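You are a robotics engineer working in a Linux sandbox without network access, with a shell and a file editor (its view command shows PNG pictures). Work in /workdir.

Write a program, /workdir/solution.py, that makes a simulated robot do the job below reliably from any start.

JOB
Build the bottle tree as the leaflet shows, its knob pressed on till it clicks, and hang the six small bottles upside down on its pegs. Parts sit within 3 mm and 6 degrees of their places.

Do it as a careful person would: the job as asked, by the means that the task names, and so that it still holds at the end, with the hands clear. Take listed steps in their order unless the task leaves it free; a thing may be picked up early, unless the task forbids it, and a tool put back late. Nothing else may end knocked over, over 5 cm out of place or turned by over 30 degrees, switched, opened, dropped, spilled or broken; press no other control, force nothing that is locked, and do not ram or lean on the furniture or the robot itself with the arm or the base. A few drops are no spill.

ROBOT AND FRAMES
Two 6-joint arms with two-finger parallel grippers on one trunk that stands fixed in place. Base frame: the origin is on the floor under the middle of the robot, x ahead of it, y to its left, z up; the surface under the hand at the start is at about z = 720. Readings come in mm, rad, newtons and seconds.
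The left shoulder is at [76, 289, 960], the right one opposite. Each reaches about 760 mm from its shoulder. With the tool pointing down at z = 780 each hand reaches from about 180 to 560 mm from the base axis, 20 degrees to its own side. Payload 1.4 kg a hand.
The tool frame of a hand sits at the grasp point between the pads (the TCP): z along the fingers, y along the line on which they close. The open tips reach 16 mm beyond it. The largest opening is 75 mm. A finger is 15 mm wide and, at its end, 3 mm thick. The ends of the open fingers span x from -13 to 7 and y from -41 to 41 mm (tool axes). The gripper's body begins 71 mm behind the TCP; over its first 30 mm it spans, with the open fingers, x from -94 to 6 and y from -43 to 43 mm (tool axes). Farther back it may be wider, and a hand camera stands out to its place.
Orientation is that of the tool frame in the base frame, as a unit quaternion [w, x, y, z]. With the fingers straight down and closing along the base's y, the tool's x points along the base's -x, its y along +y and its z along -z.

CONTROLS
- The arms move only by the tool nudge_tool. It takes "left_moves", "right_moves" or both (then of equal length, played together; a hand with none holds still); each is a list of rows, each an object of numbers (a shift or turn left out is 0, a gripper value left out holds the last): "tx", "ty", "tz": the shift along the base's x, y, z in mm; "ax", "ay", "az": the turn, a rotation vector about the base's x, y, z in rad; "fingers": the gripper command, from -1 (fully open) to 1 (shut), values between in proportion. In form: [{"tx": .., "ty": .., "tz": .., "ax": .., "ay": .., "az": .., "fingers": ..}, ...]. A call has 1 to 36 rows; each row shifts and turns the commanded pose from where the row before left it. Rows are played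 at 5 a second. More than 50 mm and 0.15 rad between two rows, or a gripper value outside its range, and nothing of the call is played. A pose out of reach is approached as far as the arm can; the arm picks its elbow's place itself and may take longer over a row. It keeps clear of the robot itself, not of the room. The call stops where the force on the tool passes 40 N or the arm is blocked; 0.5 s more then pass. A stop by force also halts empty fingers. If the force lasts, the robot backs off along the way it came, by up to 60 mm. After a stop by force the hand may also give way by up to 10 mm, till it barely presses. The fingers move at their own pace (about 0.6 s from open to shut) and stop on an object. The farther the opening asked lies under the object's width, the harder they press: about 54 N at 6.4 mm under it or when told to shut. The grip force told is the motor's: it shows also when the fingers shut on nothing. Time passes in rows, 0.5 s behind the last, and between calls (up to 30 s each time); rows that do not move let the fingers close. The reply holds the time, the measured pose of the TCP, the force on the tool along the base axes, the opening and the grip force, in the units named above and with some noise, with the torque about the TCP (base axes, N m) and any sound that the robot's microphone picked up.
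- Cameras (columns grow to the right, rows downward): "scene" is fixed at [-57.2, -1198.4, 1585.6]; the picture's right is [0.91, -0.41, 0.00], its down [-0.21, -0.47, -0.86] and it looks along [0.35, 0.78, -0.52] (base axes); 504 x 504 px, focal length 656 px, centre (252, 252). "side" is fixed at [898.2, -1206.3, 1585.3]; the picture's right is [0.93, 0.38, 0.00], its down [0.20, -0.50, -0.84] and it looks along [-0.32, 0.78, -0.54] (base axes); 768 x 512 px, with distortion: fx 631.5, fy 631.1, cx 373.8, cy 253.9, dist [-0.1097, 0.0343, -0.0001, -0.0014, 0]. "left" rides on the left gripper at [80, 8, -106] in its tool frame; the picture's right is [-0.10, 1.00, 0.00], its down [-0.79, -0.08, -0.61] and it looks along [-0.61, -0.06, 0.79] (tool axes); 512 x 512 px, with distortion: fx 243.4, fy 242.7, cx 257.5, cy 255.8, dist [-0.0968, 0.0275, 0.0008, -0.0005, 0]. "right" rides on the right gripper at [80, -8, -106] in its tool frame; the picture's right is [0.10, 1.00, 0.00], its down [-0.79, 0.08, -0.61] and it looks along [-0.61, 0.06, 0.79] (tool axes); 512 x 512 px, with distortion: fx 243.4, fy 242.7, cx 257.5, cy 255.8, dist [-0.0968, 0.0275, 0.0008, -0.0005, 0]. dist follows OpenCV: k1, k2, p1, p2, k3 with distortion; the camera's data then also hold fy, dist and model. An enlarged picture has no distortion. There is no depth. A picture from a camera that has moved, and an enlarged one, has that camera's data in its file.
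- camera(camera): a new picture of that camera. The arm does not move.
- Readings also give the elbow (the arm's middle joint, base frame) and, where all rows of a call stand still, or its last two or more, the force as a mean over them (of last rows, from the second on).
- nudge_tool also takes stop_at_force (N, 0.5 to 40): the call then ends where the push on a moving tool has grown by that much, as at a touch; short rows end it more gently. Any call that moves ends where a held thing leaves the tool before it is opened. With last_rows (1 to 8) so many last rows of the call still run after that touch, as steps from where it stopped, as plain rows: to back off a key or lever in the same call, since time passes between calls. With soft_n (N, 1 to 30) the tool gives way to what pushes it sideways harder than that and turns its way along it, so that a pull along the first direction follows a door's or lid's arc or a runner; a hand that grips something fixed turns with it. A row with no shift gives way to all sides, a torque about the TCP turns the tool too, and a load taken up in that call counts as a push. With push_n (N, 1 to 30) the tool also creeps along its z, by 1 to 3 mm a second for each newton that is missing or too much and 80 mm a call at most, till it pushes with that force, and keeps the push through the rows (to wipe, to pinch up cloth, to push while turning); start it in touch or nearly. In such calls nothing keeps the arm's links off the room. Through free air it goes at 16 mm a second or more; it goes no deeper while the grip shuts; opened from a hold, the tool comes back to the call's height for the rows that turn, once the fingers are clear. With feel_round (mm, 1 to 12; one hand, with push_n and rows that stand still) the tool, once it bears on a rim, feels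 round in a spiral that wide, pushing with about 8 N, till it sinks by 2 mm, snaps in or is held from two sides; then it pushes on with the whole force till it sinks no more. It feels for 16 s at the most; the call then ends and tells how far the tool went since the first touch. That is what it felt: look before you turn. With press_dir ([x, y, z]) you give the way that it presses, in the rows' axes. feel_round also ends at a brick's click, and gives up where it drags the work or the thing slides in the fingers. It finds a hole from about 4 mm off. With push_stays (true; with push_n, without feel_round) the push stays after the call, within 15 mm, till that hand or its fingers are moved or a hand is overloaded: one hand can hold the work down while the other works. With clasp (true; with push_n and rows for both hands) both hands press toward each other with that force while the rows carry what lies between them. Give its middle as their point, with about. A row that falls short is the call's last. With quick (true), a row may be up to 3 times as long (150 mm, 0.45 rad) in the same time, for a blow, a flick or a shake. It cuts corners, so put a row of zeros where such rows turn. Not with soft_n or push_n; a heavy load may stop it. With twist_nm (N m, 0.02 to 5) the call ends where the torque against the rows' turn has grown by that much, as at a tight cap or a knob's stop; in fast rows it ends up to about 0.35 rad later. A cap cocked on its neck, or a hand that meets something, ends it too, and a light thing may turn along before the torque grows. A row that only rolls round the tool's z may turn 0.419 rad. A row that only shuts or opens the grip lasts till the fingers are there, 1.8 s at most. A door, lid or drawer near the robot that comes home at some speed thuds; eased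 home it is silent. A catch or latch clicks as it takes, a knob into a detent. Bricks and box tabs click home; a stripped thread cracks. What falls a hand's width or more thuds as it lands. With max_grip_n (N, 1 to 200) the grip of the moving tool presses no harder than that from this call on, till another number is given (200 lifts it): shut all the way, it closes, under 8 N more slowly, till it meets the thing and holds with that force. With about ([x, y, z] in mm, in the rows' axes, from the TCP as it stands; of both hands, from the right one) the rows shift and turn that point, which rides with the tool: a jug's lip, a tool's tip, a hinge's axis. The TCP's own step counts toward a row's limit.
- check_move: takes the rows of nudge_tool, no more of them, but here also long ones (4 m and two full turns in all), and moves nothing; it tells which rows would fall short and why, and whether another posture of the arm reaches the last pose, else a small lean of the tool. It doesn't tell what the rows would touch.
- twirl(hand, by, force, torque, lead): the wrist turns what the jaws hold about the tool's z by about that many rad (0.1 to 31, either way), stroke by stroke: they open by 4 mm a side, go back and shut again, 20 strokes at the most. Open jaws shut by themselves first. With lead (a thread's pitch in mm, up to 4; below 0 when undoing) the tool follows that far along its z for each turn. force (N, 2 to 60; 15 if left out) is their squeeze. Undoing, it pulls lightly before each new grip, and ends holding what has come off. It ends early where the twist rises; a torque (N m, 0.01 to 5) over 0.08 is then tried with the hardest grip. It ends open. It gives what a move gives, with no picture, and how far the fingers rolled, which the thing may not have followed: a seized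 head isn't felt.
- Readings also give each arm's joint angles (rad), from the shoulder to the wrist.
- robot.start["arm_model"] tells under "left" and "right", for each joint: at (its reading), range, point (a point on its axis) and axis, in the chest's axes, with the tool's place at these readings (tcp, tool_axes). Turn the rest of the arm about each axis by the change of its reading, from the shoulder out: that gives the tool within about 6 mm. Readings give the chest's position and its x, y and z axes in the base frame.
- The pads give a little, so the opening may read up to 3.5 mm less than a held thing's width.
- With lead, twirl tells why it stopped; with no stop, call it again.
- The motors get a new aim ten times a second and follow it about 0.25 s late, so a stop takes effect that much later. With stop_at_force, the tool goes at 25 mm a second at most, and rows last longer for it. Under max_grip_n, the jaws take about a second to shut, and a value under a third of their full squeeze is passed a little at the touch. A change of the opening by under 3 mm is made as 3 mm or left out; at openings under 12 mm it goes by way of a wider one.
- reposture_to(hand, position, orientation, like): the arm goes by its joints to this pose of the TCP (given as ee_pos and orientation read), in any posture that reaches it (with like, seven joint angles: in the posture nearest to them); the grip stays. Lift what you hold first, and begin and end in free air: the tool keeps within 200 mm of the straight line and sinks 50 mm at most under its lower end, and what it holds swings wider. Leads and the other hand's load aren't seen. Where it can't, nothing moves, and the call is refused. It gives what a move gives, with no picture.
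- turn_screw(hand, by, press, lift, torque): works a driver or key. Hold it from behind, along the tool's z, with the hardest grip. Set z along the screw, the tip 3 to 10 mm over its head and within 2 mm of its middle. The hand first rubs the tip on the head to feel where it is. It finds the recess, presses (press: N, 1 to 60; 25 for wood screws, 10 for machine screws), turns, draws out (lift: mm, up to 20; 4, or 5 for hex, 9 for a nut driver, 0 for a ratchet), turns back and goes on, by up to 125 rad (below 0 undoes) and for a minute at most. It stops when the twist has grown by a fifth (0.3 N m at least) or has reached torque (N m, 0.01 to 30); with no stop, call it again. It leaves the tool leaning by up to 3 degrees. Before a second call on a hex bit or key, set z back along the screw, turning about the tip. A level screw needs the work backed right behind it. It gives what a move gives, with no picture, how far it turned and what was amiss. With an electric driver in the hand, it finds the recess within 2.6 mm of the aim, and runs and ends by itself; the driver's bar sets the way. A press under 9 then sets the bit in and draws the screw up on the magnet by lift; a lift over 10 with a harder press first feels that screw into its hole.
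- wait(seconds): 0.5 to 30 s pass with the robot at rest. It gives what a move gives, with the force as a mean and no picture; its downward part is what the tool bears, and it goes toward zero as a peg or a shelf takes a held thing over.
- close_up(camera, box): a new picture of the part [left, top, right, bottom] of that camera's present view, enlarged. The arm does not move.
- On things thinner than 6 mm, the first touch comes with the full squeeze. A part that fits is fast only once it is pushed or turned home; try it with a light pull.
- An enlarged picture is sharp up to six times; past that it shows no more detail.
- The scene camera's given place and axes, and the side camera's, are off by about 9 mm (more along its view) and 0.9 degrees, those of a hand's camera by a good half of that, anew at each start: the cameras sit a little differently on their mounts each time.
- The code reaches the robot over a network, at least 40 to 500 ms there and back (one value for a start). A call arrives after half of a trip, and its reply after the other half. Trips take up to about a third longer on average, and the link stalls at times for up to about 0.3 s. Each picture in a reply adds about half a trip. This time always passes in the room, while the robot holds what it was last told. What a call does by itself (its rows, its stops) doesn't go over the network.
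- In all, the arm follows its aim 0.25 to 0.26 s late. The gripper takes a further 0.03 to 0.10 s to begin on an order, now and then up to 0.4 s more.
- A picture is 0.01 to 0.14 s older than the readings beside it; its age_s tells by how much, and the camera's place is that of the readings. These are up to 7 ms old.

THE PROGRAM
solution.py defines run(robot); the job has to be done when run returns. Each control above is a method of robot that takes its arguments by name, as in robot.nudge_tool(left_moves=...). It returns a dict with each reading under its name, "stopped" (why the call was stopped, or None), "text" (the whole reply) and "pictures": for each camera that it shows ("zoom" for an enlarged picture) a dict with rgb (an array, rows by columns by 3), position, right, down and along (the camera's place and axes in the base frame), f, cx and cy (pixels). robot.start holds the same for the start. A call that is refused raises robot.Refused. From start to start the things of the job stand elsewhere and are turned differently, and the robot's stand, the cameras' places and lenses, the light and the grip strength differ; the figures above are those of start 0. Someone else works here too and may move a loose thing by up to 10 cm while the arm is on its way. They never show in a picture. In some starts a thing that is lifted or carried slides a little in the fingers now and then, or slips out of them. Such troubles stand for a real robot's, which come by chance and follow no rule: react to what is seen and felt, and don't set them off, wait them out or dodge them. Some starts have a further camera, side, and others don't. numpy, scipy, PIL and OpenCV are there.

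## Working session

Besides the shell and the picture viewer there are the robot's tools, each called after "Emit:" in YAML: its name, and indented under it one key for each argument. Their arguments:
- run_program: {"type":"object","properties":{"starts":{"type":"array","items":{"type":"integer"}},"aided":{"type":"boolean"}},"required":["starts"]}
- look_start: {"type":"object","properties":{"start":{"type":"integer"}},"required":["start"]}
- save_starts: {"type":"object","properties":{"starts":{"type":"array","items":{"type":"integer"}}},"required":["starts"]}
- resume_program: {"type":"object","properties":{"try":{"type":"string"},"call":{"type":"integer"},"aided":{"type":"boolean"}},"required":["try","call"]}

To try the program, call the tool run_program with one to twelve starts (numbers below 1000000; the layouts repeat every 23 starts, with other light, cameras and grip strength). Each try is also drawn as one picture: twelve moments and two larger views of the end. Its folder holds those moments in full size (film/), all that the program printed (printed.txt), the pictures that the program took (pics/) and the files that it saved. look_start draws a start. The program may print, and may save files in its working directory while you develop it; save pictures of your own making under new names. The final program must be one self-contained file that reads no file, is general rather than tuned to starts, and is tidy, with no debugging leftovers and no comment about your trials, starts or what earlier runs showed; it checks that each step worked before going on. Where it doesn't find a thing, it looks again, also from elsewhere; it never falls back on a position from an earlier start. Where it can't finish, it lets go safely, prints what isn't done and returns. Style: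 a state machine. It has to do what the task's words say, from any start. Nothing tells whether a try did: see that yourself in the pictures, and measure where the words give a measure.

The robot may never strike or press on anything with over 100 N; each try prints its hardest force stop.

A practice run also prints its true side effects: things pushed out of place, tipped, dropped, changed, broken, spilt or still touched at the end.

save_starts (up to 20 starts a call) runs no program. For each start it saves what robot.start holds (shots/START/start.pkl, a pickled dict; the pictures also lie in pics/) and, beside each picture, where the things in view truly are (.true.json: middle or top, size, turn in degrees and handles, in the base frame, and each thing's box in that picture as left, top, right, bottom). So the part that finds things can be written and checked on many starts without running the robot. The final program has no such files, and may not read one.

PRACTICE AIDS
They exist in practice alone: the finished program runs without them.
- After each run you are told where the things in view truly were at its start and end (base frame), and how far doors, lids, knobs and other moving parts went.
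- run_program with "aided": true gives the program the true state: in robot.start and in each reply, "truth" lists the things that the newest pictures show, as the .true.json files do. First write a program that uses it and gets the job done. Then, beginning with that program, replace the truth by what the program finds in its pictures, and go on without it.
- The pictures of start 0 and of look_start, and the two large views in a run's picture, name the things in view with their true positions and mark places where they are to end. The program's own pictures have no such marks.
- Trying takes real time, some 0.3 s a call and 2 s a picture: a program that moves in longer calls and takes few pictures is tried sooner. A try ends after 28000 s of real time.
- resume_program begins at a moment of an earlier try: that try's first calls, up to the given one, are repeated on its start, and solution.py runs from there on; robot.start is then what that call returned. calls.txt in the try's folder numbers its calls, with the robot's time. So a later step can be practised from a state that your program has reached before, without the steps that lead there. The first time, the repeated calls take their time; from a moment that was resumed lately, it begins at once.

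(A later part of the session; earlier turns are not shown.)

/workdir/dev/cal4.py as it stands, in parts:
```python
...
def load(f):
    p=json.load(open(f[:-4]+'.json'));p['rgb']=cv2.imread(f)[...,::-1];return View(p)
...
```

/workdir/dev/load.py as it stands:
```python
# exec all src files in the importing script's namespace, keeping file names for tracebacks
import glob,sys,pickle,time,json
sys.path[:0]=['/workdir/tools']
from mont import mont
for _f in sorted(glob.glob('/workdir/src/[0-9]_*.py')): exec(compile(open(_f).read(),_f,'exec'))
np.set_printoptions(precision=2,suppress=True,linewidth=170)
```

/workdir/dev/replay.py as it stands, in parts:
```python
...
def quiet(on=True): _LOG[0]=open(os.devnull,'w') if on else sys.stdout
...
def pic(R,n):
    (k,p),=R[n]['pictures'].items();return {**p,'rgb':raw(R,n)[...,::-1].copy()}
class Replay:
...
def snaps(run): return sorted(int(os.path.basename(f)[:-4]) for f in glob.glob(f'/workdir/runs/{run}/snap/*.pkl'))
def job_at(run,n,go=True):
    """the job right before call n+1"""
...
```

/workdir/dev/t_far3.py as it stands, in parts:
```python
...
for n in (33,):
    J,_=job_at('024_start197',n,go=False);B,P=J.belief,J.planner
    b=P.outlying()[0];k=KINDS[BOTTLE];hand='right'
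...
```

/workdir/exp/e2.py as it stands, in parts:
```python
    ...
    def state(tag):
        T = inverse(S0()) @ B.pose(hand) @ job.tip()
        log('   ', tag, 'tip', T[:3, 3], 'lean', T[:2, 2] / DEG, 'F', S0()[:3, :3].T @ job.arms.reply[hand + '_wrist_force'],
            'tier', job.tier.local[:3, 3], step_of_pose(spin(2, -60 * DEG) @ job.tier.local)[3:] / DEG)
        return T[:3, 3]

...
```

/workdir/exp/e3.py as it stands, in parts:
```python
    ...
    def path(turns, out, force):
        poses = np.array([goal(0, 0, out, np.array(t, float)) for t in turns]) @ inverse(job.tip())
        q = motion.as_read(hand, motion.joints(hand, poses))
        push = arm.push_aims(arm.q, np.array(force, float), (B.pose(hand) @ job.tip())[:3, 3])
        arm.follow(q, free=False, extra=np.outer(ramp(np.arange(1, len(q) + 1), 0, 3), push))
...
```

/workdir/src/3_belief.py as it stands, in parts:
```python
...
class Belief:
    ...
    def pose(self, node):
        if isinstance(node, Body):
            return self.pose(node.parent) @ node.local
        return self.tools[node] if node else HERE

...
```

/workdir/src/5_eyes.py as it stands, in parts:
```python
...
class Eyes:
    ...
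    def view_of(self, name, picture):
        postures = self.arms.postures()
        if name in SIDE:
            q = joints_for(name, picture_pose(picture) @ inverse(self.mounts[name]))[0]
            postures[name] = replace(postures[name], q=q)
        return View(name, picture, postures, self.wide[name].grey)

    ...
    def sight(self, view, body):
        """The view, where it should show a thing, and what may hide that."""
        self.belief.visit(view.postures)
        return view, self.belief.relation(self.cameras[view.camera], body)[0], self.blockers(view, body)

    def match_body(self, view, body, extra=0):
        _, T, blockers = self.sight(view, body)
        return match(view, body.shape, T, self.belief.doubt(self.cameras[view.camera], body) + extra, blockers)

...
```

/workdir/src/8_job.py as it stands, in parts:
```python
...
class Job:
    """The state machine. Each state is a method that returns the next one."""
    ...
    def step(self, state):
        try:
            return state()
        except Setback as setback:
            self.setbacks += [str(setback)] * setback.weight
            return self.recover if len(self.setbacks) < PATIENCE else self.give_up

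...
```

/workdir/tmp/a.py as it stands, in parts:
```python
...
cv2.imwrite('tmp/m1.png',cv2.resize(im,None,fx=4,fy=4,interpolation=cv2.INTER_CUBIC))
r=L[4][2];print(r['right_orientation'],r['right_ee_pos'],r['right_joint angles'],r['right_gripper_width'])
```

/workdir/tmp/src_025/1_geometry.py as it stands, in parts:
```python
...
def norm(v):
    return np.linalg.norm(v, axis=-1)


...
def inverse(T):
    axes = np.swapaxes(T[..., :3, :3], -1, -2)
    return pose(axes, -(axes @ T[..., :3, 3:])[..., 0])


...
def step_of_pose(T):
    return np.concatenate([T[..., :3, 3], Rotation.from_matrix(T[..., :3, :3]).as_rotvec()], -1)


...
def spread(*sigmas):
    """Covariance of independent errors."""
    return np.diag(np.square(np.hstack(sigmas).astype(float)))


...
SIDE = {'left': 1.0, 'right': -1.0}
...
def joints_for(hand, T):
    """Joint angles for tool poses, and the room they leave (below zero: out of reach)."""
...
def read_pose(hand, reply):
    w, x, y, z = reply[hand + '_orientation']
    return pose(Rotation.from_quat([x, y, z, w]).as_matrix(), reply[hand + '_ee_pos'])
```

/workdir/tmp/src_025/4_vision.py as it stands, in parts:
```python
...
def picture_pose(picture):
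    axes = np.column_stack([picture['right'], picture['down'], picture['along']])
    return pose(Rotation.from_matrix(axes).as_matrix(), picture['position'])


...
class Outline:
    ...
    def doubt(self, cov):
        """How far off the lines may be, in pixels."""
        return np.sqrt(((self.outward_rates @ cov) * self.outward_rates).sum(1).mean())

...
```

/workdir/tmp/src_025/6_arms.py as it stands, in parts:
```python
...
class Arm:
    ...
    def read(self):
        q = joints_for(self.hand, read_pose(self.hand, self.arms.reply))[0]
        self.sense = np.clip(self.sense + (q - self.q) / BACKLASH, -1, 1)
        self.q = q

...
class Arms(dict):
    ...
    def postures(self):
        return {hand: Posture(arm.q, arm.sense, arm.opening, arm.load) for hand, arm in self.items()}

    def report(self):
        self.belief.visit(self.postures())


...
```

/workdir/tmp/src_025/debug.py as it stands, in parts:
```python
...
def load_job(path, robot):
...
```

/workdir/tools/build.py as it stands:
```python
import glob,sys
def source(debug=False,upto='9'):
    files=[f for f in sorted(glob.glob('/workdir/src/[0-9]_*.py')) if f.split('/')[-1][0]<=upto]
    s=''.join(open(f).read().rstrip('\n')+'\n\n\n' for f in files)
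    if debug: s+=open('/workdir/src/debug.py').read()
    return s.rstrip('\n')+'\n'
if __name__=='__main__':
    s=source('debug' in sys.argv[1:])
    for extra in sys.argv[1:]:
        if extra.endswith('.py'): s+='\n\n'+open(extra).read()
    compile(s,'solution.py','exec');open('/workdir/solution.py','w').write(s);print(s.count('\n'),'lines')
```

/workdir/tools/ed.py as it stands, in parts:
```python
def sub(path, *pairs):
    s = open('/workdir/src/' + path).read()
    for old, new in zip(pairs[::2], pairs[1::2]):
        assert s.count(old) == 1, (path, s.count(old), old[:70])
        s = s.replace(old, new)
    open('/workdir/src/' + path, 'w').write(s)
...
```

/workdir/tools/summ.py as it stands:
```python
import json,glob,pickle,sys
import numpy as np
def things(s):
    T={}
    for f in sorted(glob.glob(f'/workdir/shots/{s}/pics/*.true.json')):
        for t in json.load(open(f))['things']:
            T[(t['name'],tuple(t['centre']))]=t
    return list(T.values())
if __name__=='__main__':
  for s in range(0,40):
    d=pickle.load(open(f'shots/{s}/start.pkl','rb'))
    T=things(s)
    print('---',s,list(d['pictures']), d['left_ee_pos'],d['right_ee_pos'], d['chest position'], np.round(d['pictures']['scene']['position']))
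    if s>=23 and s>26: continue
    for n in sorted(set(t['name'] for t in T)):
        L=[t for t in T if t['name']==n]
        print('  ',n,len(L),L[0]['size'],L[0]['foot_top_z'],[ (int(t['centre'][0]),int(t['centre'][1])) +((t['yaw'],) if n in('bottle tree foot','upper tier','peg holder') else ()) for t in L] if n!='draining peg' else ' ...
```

```bash
cd /workdir/dev && export OMP_NUM_THREADS=1 OPENBLAS_NUM_THREADS=1 && cat > t_197.py <<'E'
from replay import *
np.set_printoptions(precision=1,suppress=True,linewidth=200)
quiet()
run='024_start197'
r=Replay(run,312,400);J=load_job(f'/workdir/runs/{run}/snap/312.pkl',r);B,E,R=J.belief,J.eyes,r.R
def reading(n):
    J.arms.reply=R[n]
    for a in J.arms.values(): a.read()
    J.arms.report()
def view(n): return E.view_of(R[n]['call'][1]['camera'],pic(R,n))
def show(n,extra):
    v=view(n);_,T,_=E.sight(v,J.foot);f=E.match_body(v,J.foot,extra)
    s=step_of_pose(inverse(T)@f.T);Rw=B.pose(J.foot)[:3,:3]
    D=B.doubt(E.cameras[v.camera],J.foot)
    print(n,v.camera,'q%.2f s%.0f'%(f.quality,f.surprise),Rw@s[:3],Rw@s[3:]*1000,'sd',np.sqrt(np.diag(D))*[1,1,1,1000,1000,1000])
big=spread(8,8,8,.03,.03,.06)
reading(313);print(J.arms['right'].q.round(2),J.arms['right'].sense);show(314,big)
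reading(315);print(J.arms['right'].q.round(2),J.arms['right'].sense)
for n in (316,317,318,319): show(n,big)
e=B.errors['right'];print((e*1000).reshape(4,6));print((np.sqrt(np.diag(B.cov)[B.slots['right']])*1000).reshape(4,6))
for n in (289,291,294,298,301,307,312,313,315): print(n,np.array(R[n]['right_joint angles']).round(2).tolist(),joints_for('right',read_pose('right',R[n]))[0].round(2).tolist())
E
python t_197.py; cat ../src/4_vision.py | sed -n '/^def match/,/^def search_widely/p'
```

```text
[-0.1  1.  -0.7  1.1  0.6 -0. ] [-1.  1. -1.  1.  1.  1.]
314 right q0.97 s2 [-10.2  -1.6   5. ] [-5.1  4.1  3.7] sd [1.3 1.  0.9 3.2 3.6 3.8]
[-0.1  0.9 -0.5  0.9  0.6  0. ] [ 1.  -1.   1.  -1.   0.1  1. ]
316 left q0.91 s0 [-1.   2.6  1.1] [ 6.6  4.1 13.7] sd [0.6 0.6 0.5 1.8 1.6 3. ]
317 scene q0.92 s1 [1.  5.3 3.9] [8.5 0.7 2.1] sd [0.3 0.5 0.3 1.4 1.3 2.7]
318 side q0.88 s1 [-2.9 -2.7  4.3] [-3.5  3.6  1. ] sd [0.3 0.5 0.5 1.4 1.4 2.7]
319 right q0.93 s1 [-5.8 -0.2  3.3] [-4.   5.  -0.8] sd [1.3 1.  0.9 3.3 3.6 3.8]
[[ 31.5 -23.2   2.5 -90.1  -7.5  41.7]
 [  0.    1.4   0.3   2.9   6.9   0.3]
 [ -2.   -0.4  -0.4  -1.1  -1.4  -1. ]
 [  0.   -0.    0.    0.   -0.   -0.1]]
[[1.  2.1 6.1 2.5 1.1 3.2]
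 [0.  0.2 1.  2.3 2.7 4. ]
 [0.3 0.3 0.3 0.4 0.4 0.5]
 [1.5 1.5 1.5 2.  2.5 2.5]]
289 [0.22, 0.23, 0.0, 1.66, 0.78, 1.37, -0.31] [0.22, 0.23, 0.08, 0.77, 0.2, -0.31]
291 [0.26, 0.4, 0.0, 1.65, 0.6, 1.38, -0.29] [0.26, 0.4, 0.08, 0.6, 0.19, -0.29]
294 [0.34, 0.4, 0.0, 1.66, 0.58, 1.71, 0.17] [0.34, 0.4, 0.09, 0.58, -0.14, 0.17]
298 [0.36, 0.21, 0.0, 1.66, 0.76, 1.72, 0.19] [0.37, 0.21, 0.09, 0.76, -0.15, 0.19]
301 [0.88, 0.58, 0.0, 1.71, 0.18, 1.56, -0.04] [0.88, 0.58, 0.14, 0.17, 0.01, -0.04]
307 [0.88, 0.84, 0.0, 1.46, 0.14, 1.57, -0.05] [0.88, 0.84, -0.11, 0.14, 0.01, -0.05]
312 [0.88, 0.75, 0.0, 1.39, 0.31, 1.59, -0.04] [0.88, 0.75, -0.18, 0.31, -0.02, -0.05]
313 [-0.08, 0.99, 0.0, 0.85, 1.06, 0.98, -0.0] [-0.08, 0.99, -0.72, 1.05, 0.59, -0.0]
315 [-0.06, 0.9, 0.0, 1.06, 0.91, 0.98, 0.0] [-0.06, 0.9, -0.51, 0.91, 0.59, 0.0]
def match(view, shape, T, cov, blockers):
    """Fits a shape expected at T, give or take cov; None if too little of it is in view."""
    step = np.r_[search_widely(shape, cov, [(view, T, blockers)]), 0]
    prior = block_diag(cov, 0.3 ** 2)
    for reach in (5, 3, 2.5):
        start, fitted = step, T @ pose_of_step(step[:6])
        outline = Outline(view, shape, fitted, blockers)
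        if outline.count < FEWEST_POINTS:
            return None
        offset, contrast, colour = outline.edges(reach)
        rates = np.c_[outline.outward_rates, outline.plain]
        offset = offset - rates[:, 6] * start[6]
        noise = np.hypot(0.45, 0.12 * outline.scale)
        trust = ramp(contrast, 0.012, 0.07) / noise ** 2 * min(1, 60 / outline.count)
        for _ in range(4):
            miss = offset - rates @ (step - start)
            weights = trust / (1 + (miss / (0.8 * reach * noise)) ** 2) ** 2
            information, pull = (rates.T * weights) @ rates, rates.T @ (weights * offset)
            force = np.linalg.solve(np.eye(7) + information @ prior, pull + information @ start)
            step = prior @ force
    good = ramp(contrast, 0.012, 0.03) * ramp(np.abs(offset - rates @ (step - start)) / noise, 3.0, 1.5)
    share = np.where(outline.plain, 1.0, 0.25)
    to_middle = adjoint(pose(fitted[:3, :3].T, shape.middle))
    depth = norm(carry(fitted, shape.middle))
    across = np.hypot(0.12, 0.2 * depth / view.focal[0])
    model = block_diag(to_middle @ spread(across, across, 0.003 * depth, [0.003] * 3) @ to_middle.T, prior[6, 6])
    soften = np.linalg.inv(np.eye(7) + information @ model)
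    return Match(fitted, (soften @ information)[:6, :6], (soften @ (pull + information[:, 6] * start[6]))[:6],
                 good @ share / share.sum(), colour @ outline.plain / max(outline.plain.sum(), 1),
                 share.sum(), float(force[:6] @ step[:6]))


GRID = 4.0
GRID_X, GRID_Y = np.arange(170, 900, GRID), np.arange(-760, 760, GRID)


def scan(evidence, shape, rest):
    """Scores and likely poses on the table of a shape that rests so, best first.

    evidence: for each view its pose and a mask of the pixels that nothing known accounts for.
    """
    coloured_views = [(view, T, np.dstack([view.layers(shape.colour)[..., 3] * free, free])) for view, T, free in evidence]
    solids = carry_solids(rest, shape.solids)
    reach = int((shape.radius + norm(carry(rest, shape.middle)[:2]) + 20) / GRID)
    around = np.mgrid[-reach:reach + 1, -reach:reach + 1].transpose(1, 2, 0) * GRID
    upright = abs(rest[2, 2]) > 0.99
    yaws = np.arange(0, (shape.period if upright else 2 * np.pi) or 0.01, 12 * DEG)
    top = (solids[:, 2] + np.abs(solids[:, 5]) * solids[:, 8]
           + norm(solids[:, 3:5]) * (solids[:, 6] + solids[:, 7])).max()
    levels = int(np.clip(top / 14, 2, 7))
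    sides = (0,) if upright else (-1, 1)
    cuts = []
    for height in (np.arange(levels) + 0.5) * top / levels:
        plane = np.stack(np.broadcast_arrays(GRID_X[:, None], GRID_Y, TABLE + height), -1)
        votes = np.zeros(plane.shape[:2] + (2,), np.float32)
        for view, T, layers in coloured_views:
            seen = carry(inverse(T), plane).astype(np.float32)
            votes += sample(layers, view.pixels(seen)) * view.shows(seen)[..., None]
        cuts.append((np.dstack([around, np.full(around.shape[:2], height)]), votes))
    scores = np.zeros((len(yaws), len(GRID_X), len(GRID_Y)), np.float32)
    for k, yaw in enumerate(yaws):
        sums = sizes = 0
        for cut, votes in cuts:
            turned = carry(spin(2, -yaw), cut)
            gap = distances(turned, solids)
            zones = np.float32([gap < 0] + [(gap > 7) & (gap < 18) & (side * turned[..., 1] >= 0) for side in sides])
            sums += np.array([cv2.filter2D(votes, -1, zone, borderType=cv2.BORDER_CONSTANT) for zone in zones])
            sizes += zones.sum((1, 2), keepdims=True)
        seen, shares = (sums[..., 1] / sizes).min(0), sums[..., 0] / (sums[..., 1] + 1)
        scores[k] = (shares[0] - shares[1:].max(0)) * seen / (seen + 0.6)
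    best = scores.max(0)
    peaks = np.argwhere((best == cv2.dilate(best, np.ones((7, 7)))) & (best > 0.04))
    return [(best[i, j], shift(GRID_X[i], GRID_Y[j], TABLE) @ spin(2, yaws[scores[:, i, j].argmax()]) @ rest)
            for i, j in sorted(peaks, key=lambda peak: -best[tuple(peak)])]


TUMBLE_REACH = 36
TUMBLE_SHIFTS = np.mgrid[-TUMBLE_REACH:TUMBLE_REACH + 1:6, -TUMBLE_REACH:TUMBLE_REACH + 1:6, 1:18:8].reshape(3, -1).T


def tumble(shape, spot, cameras):
    """Likely poses of a shape that lies anyhow on or about a spot, best first.

    cameras: for each view its pose.
    """
    cameras = [(view, inverse(T), blur_for(2.5 * view.focal[0] / norm(T[:3, 3] - spot))) for view, T in cameras]
    found = []
    for tilt in np.arange(0, 181, 18) * DEG:
        for turn in np.arange(0.01, shape.period or 0.1, 20 * DEG):
            yaws = np.linspace(0, 2 * np.pi, int(19 * np.sin(tilt)) + 1, endpoint=False)
            for T in shift(*spot) @ spin(2, yaws) @ shape.tipped(tilt, turn):
                steps = np.hstack([TUMBLE_SHIFTS @ T[:3, :3], 0 * TUMBLE_SHIFTS])
                scores = np.zeros(len(steps))
                for view, back, blur in cameras:
                    outline = Outline(view, shape, back @ T, [])
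                    scores += outline.count and outline.scores(steps, blur).clip(0)
                found.append((scores.max(), shift(*TUMBLE_SHIFTS[scores.argmax()]) @ T))
    return [T for _, T in sorted(found, key=lambda option: -option[0])]
```

```bash
cd /workdir/dev && export OMP_NUM_THREADS=1 OPENBLAS_NUM_THREADS=1 && cat > t_bias2.py <<'E'
from replay import *
from summ import things
np.set_printoptions(precision=0,suppress=True,linewidth=200)
quiet()
for run in sorted(os.path.basename(p) for p in glob.glob('/workdir/runs/02[34]_*')):
  T=things(int(run.split('start')[1])%23);C=np.array([t['centre'][:2] for t in T if 'peg' not in t['name'] and 'tier' not in t['name']]);s=run[9:]
  for n in (15,80,280):
    n=max(s for s in snaps(run) if s<=n)
    J,_=job_at(run,n,go=False);B=J.belief;o=[]
    for b in J.bottles:
        p=B.pose(b)[:2,3];c=C[norm(C-p).argmin()]
        if b.parent is None and norm(c-p)<45: o.append(p-c)
    s+=' | %3d %3d'%tuple(np.median(o,0))+' R%4d%4d%4d L%4d%4d%4d'%(*(B.terms['right']@B.errors['right'])[[0,1,2]]*1000,*(B.terms['left']@B.errors['left'])[[0,1,2]]*1000)
  print(s)
E
python t_bias2.py
```

```text
176 |   1  -1 R   0 -33   5 L  -7 -25   6 |   3  -2 R  -5 -17   0 L -13  -4   5 |   4  -3 R  -7 -12  -7 L -17  -4  11
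177 |  -6  -8 R   1  16 -13 L -15 -29  11 |  -5 -10 R   1  24 -12 L -16  -2   2 | -10 -15 R  -9  15 -11 L -27   2   5
178 |  -6  -1 R   9   5  -1 L  -7 -30  19 |  -5  -2 R   5  12  -3 L -14  -2   5 | -11  -7 R -20  -2   7 L -25  -7  -1
180 |  -4   3 R  16 -25  11 L  15  -2   2 |  -4   3 R  16 -17   8 L  27   6  12 |  -3   4 R  23 -11   4 L  23  14   4
181 |  -6  -5 R   7  10  -7 L   1 -36  15 | -10  -9 R  -7   0   4 L   0 -47  22 | -12 -16 R -25   7   6 L -21 -11   6
182 |   2   0 R  17 -24   3 L   6 -20   5 |   4   0 R  18 -17  -1 L   4  -2   3 |   7   2 R  25   9 -11 L   6  -4   0
183 |  -3  -5 R -19 -21   5 L  -5 -40  20 |   0  -7 R -29  -3  -1 L -17  -8   8 |   1  -8 R -31   3  -8 L -22   1   5
185 | -10   1 R   6 -18  10 L   2 -12   9 | -10   1 R   6 -13   7 L   8  -2  21 |  -7   1 R   7  -4   5 L   5   8  15
184 |   8   2 R   7 -29   5 L   5 -14  -1 |  10   2 R   4 -25   1 L   9  -4   6 |  15   5 R  15  -5   0 L  10  -7   0
186 | -10   0 R   7 -35  17 L   1   6  -1 |  -4   2 R  19 -11   5 L  11  15  -1 |  -3   4 R  22  -9   1 L  23   6   0
187 | -10  -3 R   0  20 -11 L  -9 -47  19 |  -5  -9 R -12  39 -21 L -31 -12  15 | -16 -19 R -54  18 -11 L -48 -14   4
189 |  -6  -5 R  -1 -24   9 L  -7 -16  10 |  -4  -5 R  -1 -11   4 L   2   0   2 |  -3  -5 R  -1  -7   4 L  -2   9  -3
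192 |  -7   7 R  19 -37  23 L -10   9  -7 |  -2   7 R  18 -15  10 L  -4   5  -1 |   1   9 R  21   1   0 L   6   4  -3
194 |   0   1 R  25 -34  23 L  -9  -1   4 |   0   4 R  34 -36  21 L   3   6  -2 |   4   5 R  42 -15   4 L   4  10  -5
197 |  13   7 R   7 -54  24 L  20  13 -23 |  20   8 R  11 -24  17 L  25  29 -33 |  24  13 R  26 -15   5 L  54  14 -17
198 |   4   0 R  10 -20   5 L -15   0  -6 |   4   0 R  11 -16   2 L  -6  -3   2 |   6   1 R  10  -7   0 L  -5   7  -3
```

```bash
cd /workdir/dev && export OMP_NUM_THREADS=1 OPENBLAS_NUM_THREADS=1 && cat > t_bias3.py <<'E'
from replay import *
from summ import things
np.set_printoptions(precision=0,suppress=True,linewidth=200)
quiet()
for run in sys.argv[1:]:
  T=things(int(run.split('start')[1])%23);C=np.array([t['centre'][:2] for t in T if 'peg' not in t['name'].replace('peg holder','') and 'tier' not in t['name']]);print(run)
  for n in (15,80,280,700):
    n=max(s for s in snaps(run) if s<=n)
    J,r=job_at(run,n,go=False);B,E=J.belief,J.eyes;k=np.array([1,1,1,1e3,1e3,1e3]);s='%3d'%n
    f=lambda v:' '.join('%.0f'%x for x in v)
    for h in SIDE: s+=' | %s [%s] m[%s]'%(h[0],f(B.errors[h][:6]*1000),f(step_of_pose(inverse(E.mounts[h])@E.cameras[h].local)*k))
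    for c in E.fixed: s+=' %s[%s]'%(c[:2],f(step_of_pose(inverse(picture_pose(r.R[0]['pictures'][c]))@E.cameras[c].local)*k))
    p=B.pose(J.holder)[:2,3];s+=' holder '+f(p-C[norm(C-p).argmin()])
    print(s)
E
python t_bias3.py 024_start197 024_start187 023_start181 023_start176
```

```text
024_start197
 15 | l [23 20 1 43 -34 -41] m[2 -3 13 1 6 4] | r [11 -43 19 -76 -3 39] m[5 5 1 -0 6 -0] sc[14 -4 -14 -1 -23 5] si[13 -11 -5 -2 -13 -23] holder 2 6
 80 | l [26 33 -8 41 -34 -41] m[2 -3 13 -1 7 3] | r [13 -41 12 -86 -7 41] m[4 5 -1 -4 8 3] sc[13 -4 -16 -2 -26 4] si[17 -15 -1 -4 -14 -24] holder 6 6
278 | l [55 13 -54 34 -43 -18] m[1 -2 11 3 9 1] | r [30 -25 4 -89 -8 42] m[5 6 -2 -3 3 4] sc[25 2 -20 0 -35 -4] si[25 -19 4 -3 -25 -31] holder 5 14
696 | l [61 3 -19 17 -48 -12] m[1 -1 10 5 14 -2] | r [36 -20 14 -98 -10 47] m[5 6 -2 -3 6 1] sc[31 5 -20 2 -39 -8] si[28 -20 7 -2 -30 -35] holder 4 16
024_start187
 15 | l [-13 -45 7 -24 30 -25] m[2 -6 -2 5 2 0] | r [-5 25 -11 75 25 -15] m[-5 -3 2 -5 -9 -2] sc[-8 4 -19 10 15 -6] si[-10 -2 -8 -8 3 6] holder -4 2
 80 | l [-33 -29 16 -45 43 -38] m[3 -7 -3 -6 -4 -2] | r [-16 47 -22 73 24 -16] m[-5 -3 3 -5 -9 -2] sc[-19 -5 -13 8 22 -1] si[-11 -2 -7 -8 10 12] holder 5 -2
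280 | l [-48 -20 16 -47 41 -33] m[3 -6 -4 -2 -2 -3] | r [-51 14 -32 86 36 -36] m[-4 -4 3 -5 -11 -8] sc[-32 -11 -9 6 37 10] si[-29 6 -6 -6 24 26] holder -1 -6
615 | l [-54 -17 8 -45 41 -36] m[3 -6 -4 -2 -5 -0] | r [-54 9 -27 87 27 -28] m[-5 -4 3 -9 -1 -9] sc[-35 -14 -8 4 41 13] si[-34 7 -9 -6 28 30] holder 7 -13
023_start181
 15 | l [-0 -39 18 -18 -32 -48] m[-4 0 -7 6 -7 1] | r [5 15 -10 42 -21 -42] m[0 -0 8 -3 -3 -7] sc[6 -4 -7 0 5 -6] si[-5 -2 -12 -2 9 10] holder -2 -3
 78 | l [-6 -56 17 -23 -35 -49] m[-4 0 -7 4 -7 1] | r [-12 -5 11 40 -17 -55] m[-0 -0 8 -4 -1 -8] sc[6 -7 -4 1 8 -3] si[-6 -2 -9 -1 13 13] holder -3 -7
277 | l [-19 -16 6 -35 -35 -47] m[-4 0 -9 -1 -6 3] | r [-26 -6 13 39 -22 -50] m[-1 -0 8 -4 3 -8] sc[-8 -12 2 1 20 8] si[-27 -4 -4 0 26 23] holder 4 -12
699 | l [-22 -10 2 -39 -36 -45] m[-4 1 -9 1 -4 2] | r [-28 -5 8 38 -22 -44] m[-1 -0 8 -2 6 -11] sc[-11 -13 3 1 23 9] si[-33 -6 -3 -1 29 25] holder 5 -14
023_start176
 15 | l [-7 -16 -2 -10 17 -12] m[6 -2 7 -1 -1 0] | r [2 -22 -6 -12 -22 54] m[-4 1 1 -2 -2 -0] sc[3 -1 3 7 -2 -4] si[-1 -3 -3 -0 -5 6] holder -0 0
 73 | l [-10 -14 -1 -25 22 -17] m[7 -2 6 -2 -7 -0] | r [-3 -9 -16 -15 -21 52] m[-4 1 0 -3 -3 0] sc[-7 2 9 12 3 0] si[2 -3 1 1 -4 10] holder 5 0
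266 | l [-11 -19 14 -31 24 -18] m[7 -1 6 -0 -8 -1] | r [-6 -1 -21 -12 -20 47] m[-4 1 0 -5 -2 1] sc[-5 2 10 12 2 -2] si[2 -5 2 -0 -4 9] holder 5 -0
694 | l [-2 -15 9 -32 26 -19] m[7 -1 5 -1 -10 -1] | r [15 -7 -13 -36 -33 60] m[-5 2 -2 -2 -0 7] sc[-4 2 10 12 -3 -9] si[7 -9 6 -0 -9 1] holder 6 3
```

```bash
cd /workdir && cat dev/load.py; cat src/debug.py; cat exp/r.py; ls tmp/src_023 tmp/src_024; cat exp/d.py
```

```text
# exec all src files in the importing script's namespace, keeping file names for tracebacks
import glob,sys,pickle,time,json
sys.path[:0]=['/workdir/tools']
from mont import mont
for _f in sorted(glob.glob('/workdir/src/[0-9]_*.py')): exec(compile(open(_f).read(),_f,'exec'))
np.set_printoptions(precision=2,suppress=True,linewidth=170)
# ------------------------------------------------------------------------ development only
import os, pickle, time, traceback, sys
np.set_printoptions(precision=1, suppress=True, linewidth=200)
_G = globals()
_LOG = [None]
OVERLAYS = True
RESUME = None
STOP_AT = None


def log(*a):
    if _LOG[0] is None:
        _LOG[0] = open('log.txt', 'w')
    print(*a, file=_LOG[0], flush=True)


def _named():
    names = {k: v for k, v in _G.items() if isinstance(v, (type, Shape))}
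    for s, k in KINDS.items():
        names['kind:' + s.name] = k
        for use in ('fallen', 'fitting', 'standing'):
            for i, hold in enumerate(getattr(k, use)):
                names[f'hold:{s.name}:{use}:{i}'] = hold
    return names


def save_job(job, path):
    ids = {id(v): k for k, v in _named().items()}
    ids[id(job.arms.robot)] = 'robot'

    class P(pickle.Pickler):
        def persistent_id(self, o):
            return ids.get(id(o))
    with open(path, 'wb') as f:
        P(f, 4).dump(job)


def load_job(path, robot):
    names = {**_named(), 'robot': robot}

    class U(pickle.Unpickler):
        def persistent_load(self, k):
            return names[k]
    return U(open(path, 'rb')).load()



Arm.droop_here, Job.unchecked, Job.barred = np.zeros(6), False, None
Planner.failed, Planner.came_by = [], {hand: np.zeros((0, 6)) for hand in SIDE}
STANDARD = ('t:', 'left', 'right', 'chest', 'truth')


class Tap:
    def __init__(self, robot, first=0):
        self._r, self.start, self.Refused, self.n = robot, robot.start, robot.Refused, first
        self.replies, self.truth, self.last = {0: robot.start}, {}, robot.start

    def __getattr__(self, name):
        f = getattr(self._r, name)

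        def call(**kw):
            self.n += 1
            try:
                reply = f(**kw)
            except self.Refused as e:
                log(f'  #{self.n} {name} REFUSED {e}')
                self.replies[self.n] = ('refused', str(e))
                raise
            self.replies[self.n] = {**reply, 'call': (name, kw), 'pictures': {
                k: {a: b for a, b in p.items() if a != 'rgb'} for k, p in reply.get('pictures', {}).items()}}
            if 'left_ee_pos' in reply:
                self.last = reply
                hands = [h for h in SIDE if h + '_moves' in kw or kw.get('hand') == h] or list(SIDE)
                extra = [l[:170] for l in reply['text'].split('\n') if l.strip() and not l.startswith(STANDARD)]
                log(f'  #{self.n} t{reply["t"]:.0f} {name[:5]}', *[
                    f'{h[0]}{len(kw.get(h + "_moves", ()))} p{np.array(reply[h + "_ee_pos"])} F{np.array(reply[h + "_wrist_force"])}'
                    f' w{reply[h + "_gripper_width"]} g{reply[h + "_grip_force"]}' for h in hands], *extra)
            elif reply.get('truth'):
                self.truth = reply['truth']
            return reply
        return call


def overlay(eyes, view, k=1.0, bodies=None):
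    B = eyes.belief
    B.visit(view.postures)
    im = cv2.resize(np.ascontiguousarray(view.rgb[..., ::-1]), None, fx=k, fy=k, interpolation=cv2.INTER_CUBIC)
    for b in bodies or B.things():
        o = Outline(view, b.shape, B.relation(eyes.cameras[view.camera], b)[0], eyes.blockers(view, b))
        for p, pl in zip(o.pixels, o.plain):
            cv2.circle(im, tuple(int(v) for v in ((p + .5) * k - .5) * 16), 11, (0, 255, 255) if pl else (255, 255, 0), -1, cv2.LINE_AA, 4)
    return im


def label(B, b):
    return b.shape.name.split()[-1][:4] + str([x for x in B.bodies if x.shape is b.shape].index(b))


TRUE_NAMES = {'bottle tree foot': FOOT, 'upper tier': TIER, 'top knob': KNOB, 'peg holder': HOLDER,
              'small sauce bottle': BOTTLE, 'draining peg': PEG}


def truth_error(tap, B, b):
    c = carry(B.pose(b), b.shape.middle * UP)
    near = [t for t in tap.truth or () if TRUE_NAMES.get(t['name']) is b.shape]
    if not near:
        return ''
    e = min((c - t['centre'] for t in near), key=norm)
    return 'e(%.0f,%.0f,%.0f)' % tuple(e)


def patch(cls, name):
    def deco(f):
        old = getattr(cls, name)
        setattr(cls, name, lambda *a, **k: f(old, *a, **k))
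    return deco


@patch(Eyes, 'observe')
def _observe(old, self, view, bodies, *a, **k):
    B = self.belief
    before = {b: B.pose(b) for b in bodies}
    result = old(self, view, bodies, *a, **k)
    if view is not None and (len(bodies) > 1 or not view.lens.any() and view.focal[0] != self.wide[view.camera].focal[0]):
        n = self.robot.n
        log(f'  #{n} look {view.camera} f{view.focal[0]:.0f}', *[
            f'{label(B, b)}:q{f.quality:.2f}' + (f's{f.surprise:.0f}' if f.surprise > 8 else '')
            + (f'd{d:.0f}' if (d := norm(carry(B.pose(b), b.shape.middle) - carry(before[b], b.shape.middle))) > 1.5 else '')
            + (truth_error(self.robot, B, b) if b.parent in SIDE or b.shape is FOOT else '')
            for b, f in result.items()])
        if OVERLAYS:
            os.makedirs('ov', exist_ok=True)
            cv2.imwrite(f'ov/{n:03d}.jpg', overlay(self, view, bodies=bodies), [cv2.IMWRITE_JPEG_QUALITY, 92])
    return result


@patch(Eyes, 'find')
def _find(old, self, body, *a, **k):
    ok = old(self, body, *a, **k)
    T = self.belief.pose(body)
    log('  find', label(self.belief, body), ok, T[:3, 3], 'yaw %.0f up %.2f' % (yaw_of(T) / DEG, T[2, 2]))
    return ok


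@patch(Motion, 'trim')
def _trim(old, self, hand, goal, frame, *a, **k):
    def miss():
        return step_of_pose(inverse(goal) @ self.belief.pose(hand) @ frame) * [1, 1, 1, 1 / DEG, 1 / DEG, 1 / DEG]
    before = miss()
    result = old(self, hand, goal, frame, *a, **k)
    log('  trim', before, '->', miss())
    return result


@patch(Job, 'miss')
def _miss(old, self):
    m = old(self)
    text = str(m * [1, 1, 1, 1 / DEG, 1 / DEG, 1 / DEG])
    if text != _G.get('_last_miss'):
        effect = self.belief.doubt(self.fitting.seat.owner, self.part)
        to_tip = adjoint(inverse(self.fitting.seat.kind.tip))
        log('  miss', text, 'sd', np.sqrt(np.diag(to_tip @ effect @ to_tip.T))[:3])
    _G['_last_miss'] = text
    return m


@patch(Motion, 'press')
def _press(old, self, hand, poses, frame, force):
    log(f'  press F{norm(force):.1f} rows {len(poses)} twist {np.ptp(step_of_pose(inverse(poses[-1] @ frame) @ poses @ frame)[:, 5]) / DEG:.0f}')
    return old(self, hand, poses, frame, force)


@patch(Eyes, 'confirm')
def _confirm(old, self, body, views, *a):
    ok = old(self, body, views, *a)
    log('  confirm', label(self.belief, body), ok)
    return ok


@patch(Setback, '__init__')
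def _setback(old, self, text, **k):
    old(self, text, **k)
    log('  !! SETBACK', text)
    SETBACKS.append(text)


SETBACKS = []


def run(robot):
    tap, t0 = Tap(robot, RESUME[1] if RESUME else 0), time.process_time()
    if RESUME:
        job = load_job(f'/workdir/runs/{RESUME[0]}/snap/{RESUME[1]:03d}.pkl', tap)
        state = getattr(job, job.debug_state)
    else:
        job = Job(tap)
        state = job.begin
    os.makedirs('snap', exist_ok=True)
    names = []
    try:
        while state:
            job.debug_state = state.__name__
            if not os.path.exists(f'snap/{tap.n:03d}.pkl'):
                save_job(job, f'snap/{tap.n:03d}.pkl')
            what = ''
            if getattr(job, 'pick', None) and state.__name__ in ('fetch', 'approach'):
                what = f'{job.pick.hand} {label(job.belief, job.pick.part)}'
            log(f'== {state.__name__} @{tap.n} t{tap.last["t"]:.0f} cpu{time.process_time() - t0:.0f}', what)
            names.append(state.__name__)
            if STOP_AT and STOP_AT(job, names):
                break
            state = job.step(state) if hasattr(job, 'step') else state()
    except Exception:
        log(traceback.format_exc())
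        print('ERROR', traceback.format_exc()[-400:])
    finally:
        pickle.dump(tap.replies, open('replies.pkl', 'wb'))
        print(f'calls {tap.n} t {tap.last["t"]:.0f} cpu {time.process_time() - t0:.0f}', {n: names.count(n) for n in ('survey', 'turn', 'fetch', 'enter', 'regrip', 'put_down', 'check')},
              [text[:44] for text in SETBACKS[:22] if not text.endswith(": drop")])
def STOP_AT(job, names):
    return len(SETBACKS) >= 12
@patch(Eyes, 'settle')
def _settle(old, self, body, views, *a):
    before = body.local
    old(self, body, views, *a)
    if body.local is not before:
        log('  settled', label(self.belief, body), step_of_pose(inverse(before) @ body.local) * [1, 1, 1, 57, 57, 57])
tmp/src_023:
1_geometry.py
2_shapes.py
3_belief.py
4_vision.py
5_eyes.py
6_arms.py
7_planner.py
8_job.py
debug.py

tmp/src_024:
1_geometry.py
2_shapes.py
3_belief.py
4_vision.py
5_eyes.py
6_arms.py
7_planner.py
8_job.py
debug.py
def STOP_AT(job, names):
    return len(SETBACKS) >= 12
@patch(Eyes, 'settle')
def _settle(old, self, body, views, *a):
    before = body.local
    old(self, body, views, *a)
    if body.local is not before:
        log('  settled', label(self.belief, body), step_of_pose(inverse(before) @ body.local) * [1, 1, 1, 57, 57, 57])
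# fault injection: the debug build opens its own fingers during some carries to exercise the recovery
def STOP_AT(job, names):
    return len(SETBACKS) >= 25 or job.arms.robot.n > 1500
CHANCE = {TIER: 0.25, KNOB: 0.35, PEG: 0.13, BOTTLE: 0.08}
DROP, DROPPED, RNG = [None], [], []
@patch(Motion, 'travel')
def _travel(old, self, hand, goal, opening=None):
    if not RNG:
        RNG.append(np.random.default_rng(int(abs(self.arms.robot.start['left_ee_pos'][0]) * 10)))
    part = self.belief.held(hand)
    if part and part not in DROPPED and RNG[0].random() < CHANCE[part.shape]:
        DROP[0] = part
    try:
        return old(self, hand, goal, opening)
    finally:
        DROP[0] = None
@patch(Arms, 'call')
def _call(old, self, control, **kw):
    if DROP[0] and control == 'nudge_tool':
        ((key, rows),), part, DROP[0] = kw.items(), DROP[0], None
        DROPPED.append(part)
        k = RNG[0].integers(0, len(rows))
        rows[k]['fingers'] = max(-1, float(1 - 2 * (self[key[:-6]].opening + 16) / OPEN))
        old(self, control, **{key: rows[:k + 2]})
        old(self, control, **{key: [{'fingers': 1}]})
        log('  ** DROPPED', label(self.belief, part), k, len(rows))
        SETBACKS.append('DROP ' + part.shape.name)
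        raise Setback('drop')
    return old(self, control, **kw)
```

```bash
cd /workdir && export OMP_NUM_THREADS=1 OPENBLAS_NUM_THREADS=1 && sed -i "s#glob.glob('/workdir/src/\[0-9\]_\*.py')#glob.glob('/workdir/'+__import__('os').environ.get('SRC','src')+'/[0-9]_*.py')#" dev/load.py && cat > dev/rec.py <<'E'
# SRC=tmp/src_024 python rec.py RUN..: exact replay, recording what is done to the belief
from replay import *
quiet()
ops=[];depth=[0];last={};state=[None,None]
def ref(B,x): return B.bodies.index(x) if isinstance(x,Body) else x
def hook(name):
    old=getattr(Belief,name)
    def f(B,*a):
        if not depth[0] and state[0]:
            for i,b in enumerate(B.bodies):
                if b.local is not last[i] and np.abs(b.local-last[i]).max()>1e-9: ops.append(('set',i,inverse(last[i])@b.local))
            if name=='visit':
                p={h:(x.q,x.sense,x.opening,x.load) for h,x in a[0].items()}
                if any(not(np.array_equal(x.q,B.postures[h].q) and np.array_equal(x.sense,B.postures[h].sense) and x.load==B.postures[h].load) for h,x in a[0].items()): ops.append(('visit',p))
            elif name=='put': ops.append((name,*[ref(B,x) for x in a],B.pose(state[0].eyes.cameras['scene'])))
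            elif name=='fuse': ops.append((name,*[ref(B,x) for x in a],*[np.zeros(6)]*(len(a)==4),state[0].arms.robot.n,state[1]))
            else: ops.append((name,*[ref(B,x) for x in a]))
        depth[0]+=1
        try: return old(B,*a)
        finally:
            depth[0]-=1
            if not depth[0]: last.update({i:b.local for i,b in enumerate(B.bodies)})
    setattr(Belief,name,f)
for n in 'visit fuse loosen rattle attach put'.split(): hook(n)
for run in sys.argv[1:]:
    ops.clear();state[0]=None
    r=Replay(run,0);r.start={**r.start,'pictures':{k:{**p,'rgb':p['rgb'] if 'rgb' in p else cv2.imread(f'/workdir/runs/{run}/pics/000_{k}.png')[...,::-1].copy()} for k,p in r.start['pictures'].items()}}
    J=Job(r);B=J.belief;last.update({i:b.local for i,b in enumerate(B.bodies)})
    head=({h:(x.q,x.sense,x.opening,x.load) for h,x in B.postures.items()},[(b.shape and b.shape.name,b.local,B.cov[b.slot,b.slot].copy(),b.parent) for b in B.bodies],list(J.eyes.cameras))
    state[0]=J;st=J.begin
    try:
        while st: state[1]=st.__name__;st=J.step(st)
    except Done: pass
    pickle.dump((head,ops),open(f'/workdir/tmp/ops_{run[9:]}.pkl','wb'));print(run,r.n,max(r.R),len(ops),flush=True)
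E
cd dev; (SRC=tmp/src_023 nohup python rec.py 023_start176 023_start177 023_start178 023_start180 023_start181 023_start182 023_start183 023_start185 > ../tmp/rec.txt 2>&1 &) ; sleep 120; cat ../tmp/rec.txt; cd ..; python tools/build.py debug exp/r.py; rm -r tmp/src_025; cp -r src tmp/src_025
```

```text
diverged at 198 close_up nudge_tool
023_start176 198 699 1063
diverged at 94 close_up nudge_tool
023_start177 94 680 693
diverged at 45 nudge_tool close_up
023_start178 45 645 478
diverged at 73 close_up nudge_tool
023_start180 73 721 527
diverged at 36 close_up nudge_tool
023_start181 36 727 412
diverged at 35 nudge_tool close_up
023_start182 35 710 417
diverged at 50 close_up nudge_tool
023_start183 50 718 505
2844 lines
```

```bash
cd /workdir && pkill -f rec.py; cat >> src/debug.py <<'E'
        pickle.dump(_OPS, open('ops.pkl', 'wb'))


_OPS, _DEPTH, _LAST, _JOB = [], [0], {}, [None]


def _hook(name):
    old = getattr(Belief, name)

    def f(B, *a):
        J = _JOB[0]
        if not J:
            return old(B, *a)
        if not _DEPTH[0]:
            refs = [B.bodies.index(x) if isinstance(x, Body) else x for x in a]
            if not _OPS:
                _OPS.append(({h: (x.q, x.sense, x.opening, x.load) for h, x in B.postures.items()},
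                             [(b.shape and b.shape.name, b.local, B.cov[b.slot, b.slot].copy(), b.parent) for b in B.bodies], list(J.eyes.cameras)))
            for i, local in _LAST.items():
                if B.bodies[i].local is not local:
                    _OPS.append(('set', i, inverse(local) @ B.bodies[i].local))
            if name == 'visit':
                if any(not (np.array_equal(x.q, B.postures[h].q) and np.array_equal(x.sense, B.postures[h].sense) and x.load == B.postures[h].load) for h, x in a[0].items()):
                    _OPS.append(('visit', {h: (x.q, x.sense, x.opening, x.load) for h, x in a[0].items()}))
            elif name == 'put':
                _OPS.append((name, *refs, B.pose(J.eyes.cameras['scene'])))
            elif name == 'fuse':
                _OPS.append((name, *refs, *[np.zeros(6)] * (len(a) == 4), J.arms.robot.n, J.debug_state))
            else:
                _OPS.append((name, *refs))
        _DEPTH[0] += 1
        try:
            return old(B, *a)
        finally:
            _DEPTH[0] -= 1
            if not _DEPTH[0]:
                _LAST.update({i: b.local for i, b in enumerate(B.bodies)})
    setattr(Belief, name, f)


for _n in 'visit fuse loosen rattle attach put slacken'.split():
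    if hasattr(Belief, _n):
        _hook(_n)
E
python - <<'E'
import sys; sys.path.insert(0,'tools')
from ed import *
sub('debug.py', "    names = []\n", "    names, _JOB[0] = [], job\n")
E
export OMP_NUM_THREADS=1 OPENBLAS_NUM_THREADS=1; python tools/build.py debug exp/r.py; rm -r tmp/src_025; cp -r src tmp/src_025; rm tmp/ops_*.pkl
mkdir -p tmp/w && cd tmp/w && python - <<'E'
import sys; sys.path[:0]=['/workdir/dev','/workdir']
import replay,solution,pickle,os
r=replay.Replay('023_start176',0,60)
solution.run(r)
print(len(pickle.load(open('ops.pkl','rb'))),os.path.getsize('ops.pkl'))
E
cd /workdir; df -h . | tail -1
```

```text
2887 lines
ERROR , line 964, in picture
    return self.view_of(name, self.robot.camera(camera=name)['pictures'][name])
                              ~~~~~~~~~~~~~~~~~^^^^^^^^^^^^^
  File "/workdir/solution.py", line 2679, in call
    reply = f(**kw)
  File "/workdir/dev/replay.py", line 23, in call
    if s.n>=s.until or s.n+1 not in s.R: raise Done
                                         ^^^^^^^^^^
replay.Done

calls 61 t 79 cpu 14 {'survey': 1, 'turn': 0, 'fetch': 2, 'enter': 1, 'regrip': 0, 'put_down': 0, 'check': 1} []
487 134422
/dev/vda        252G   27G   55G  33% /
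```

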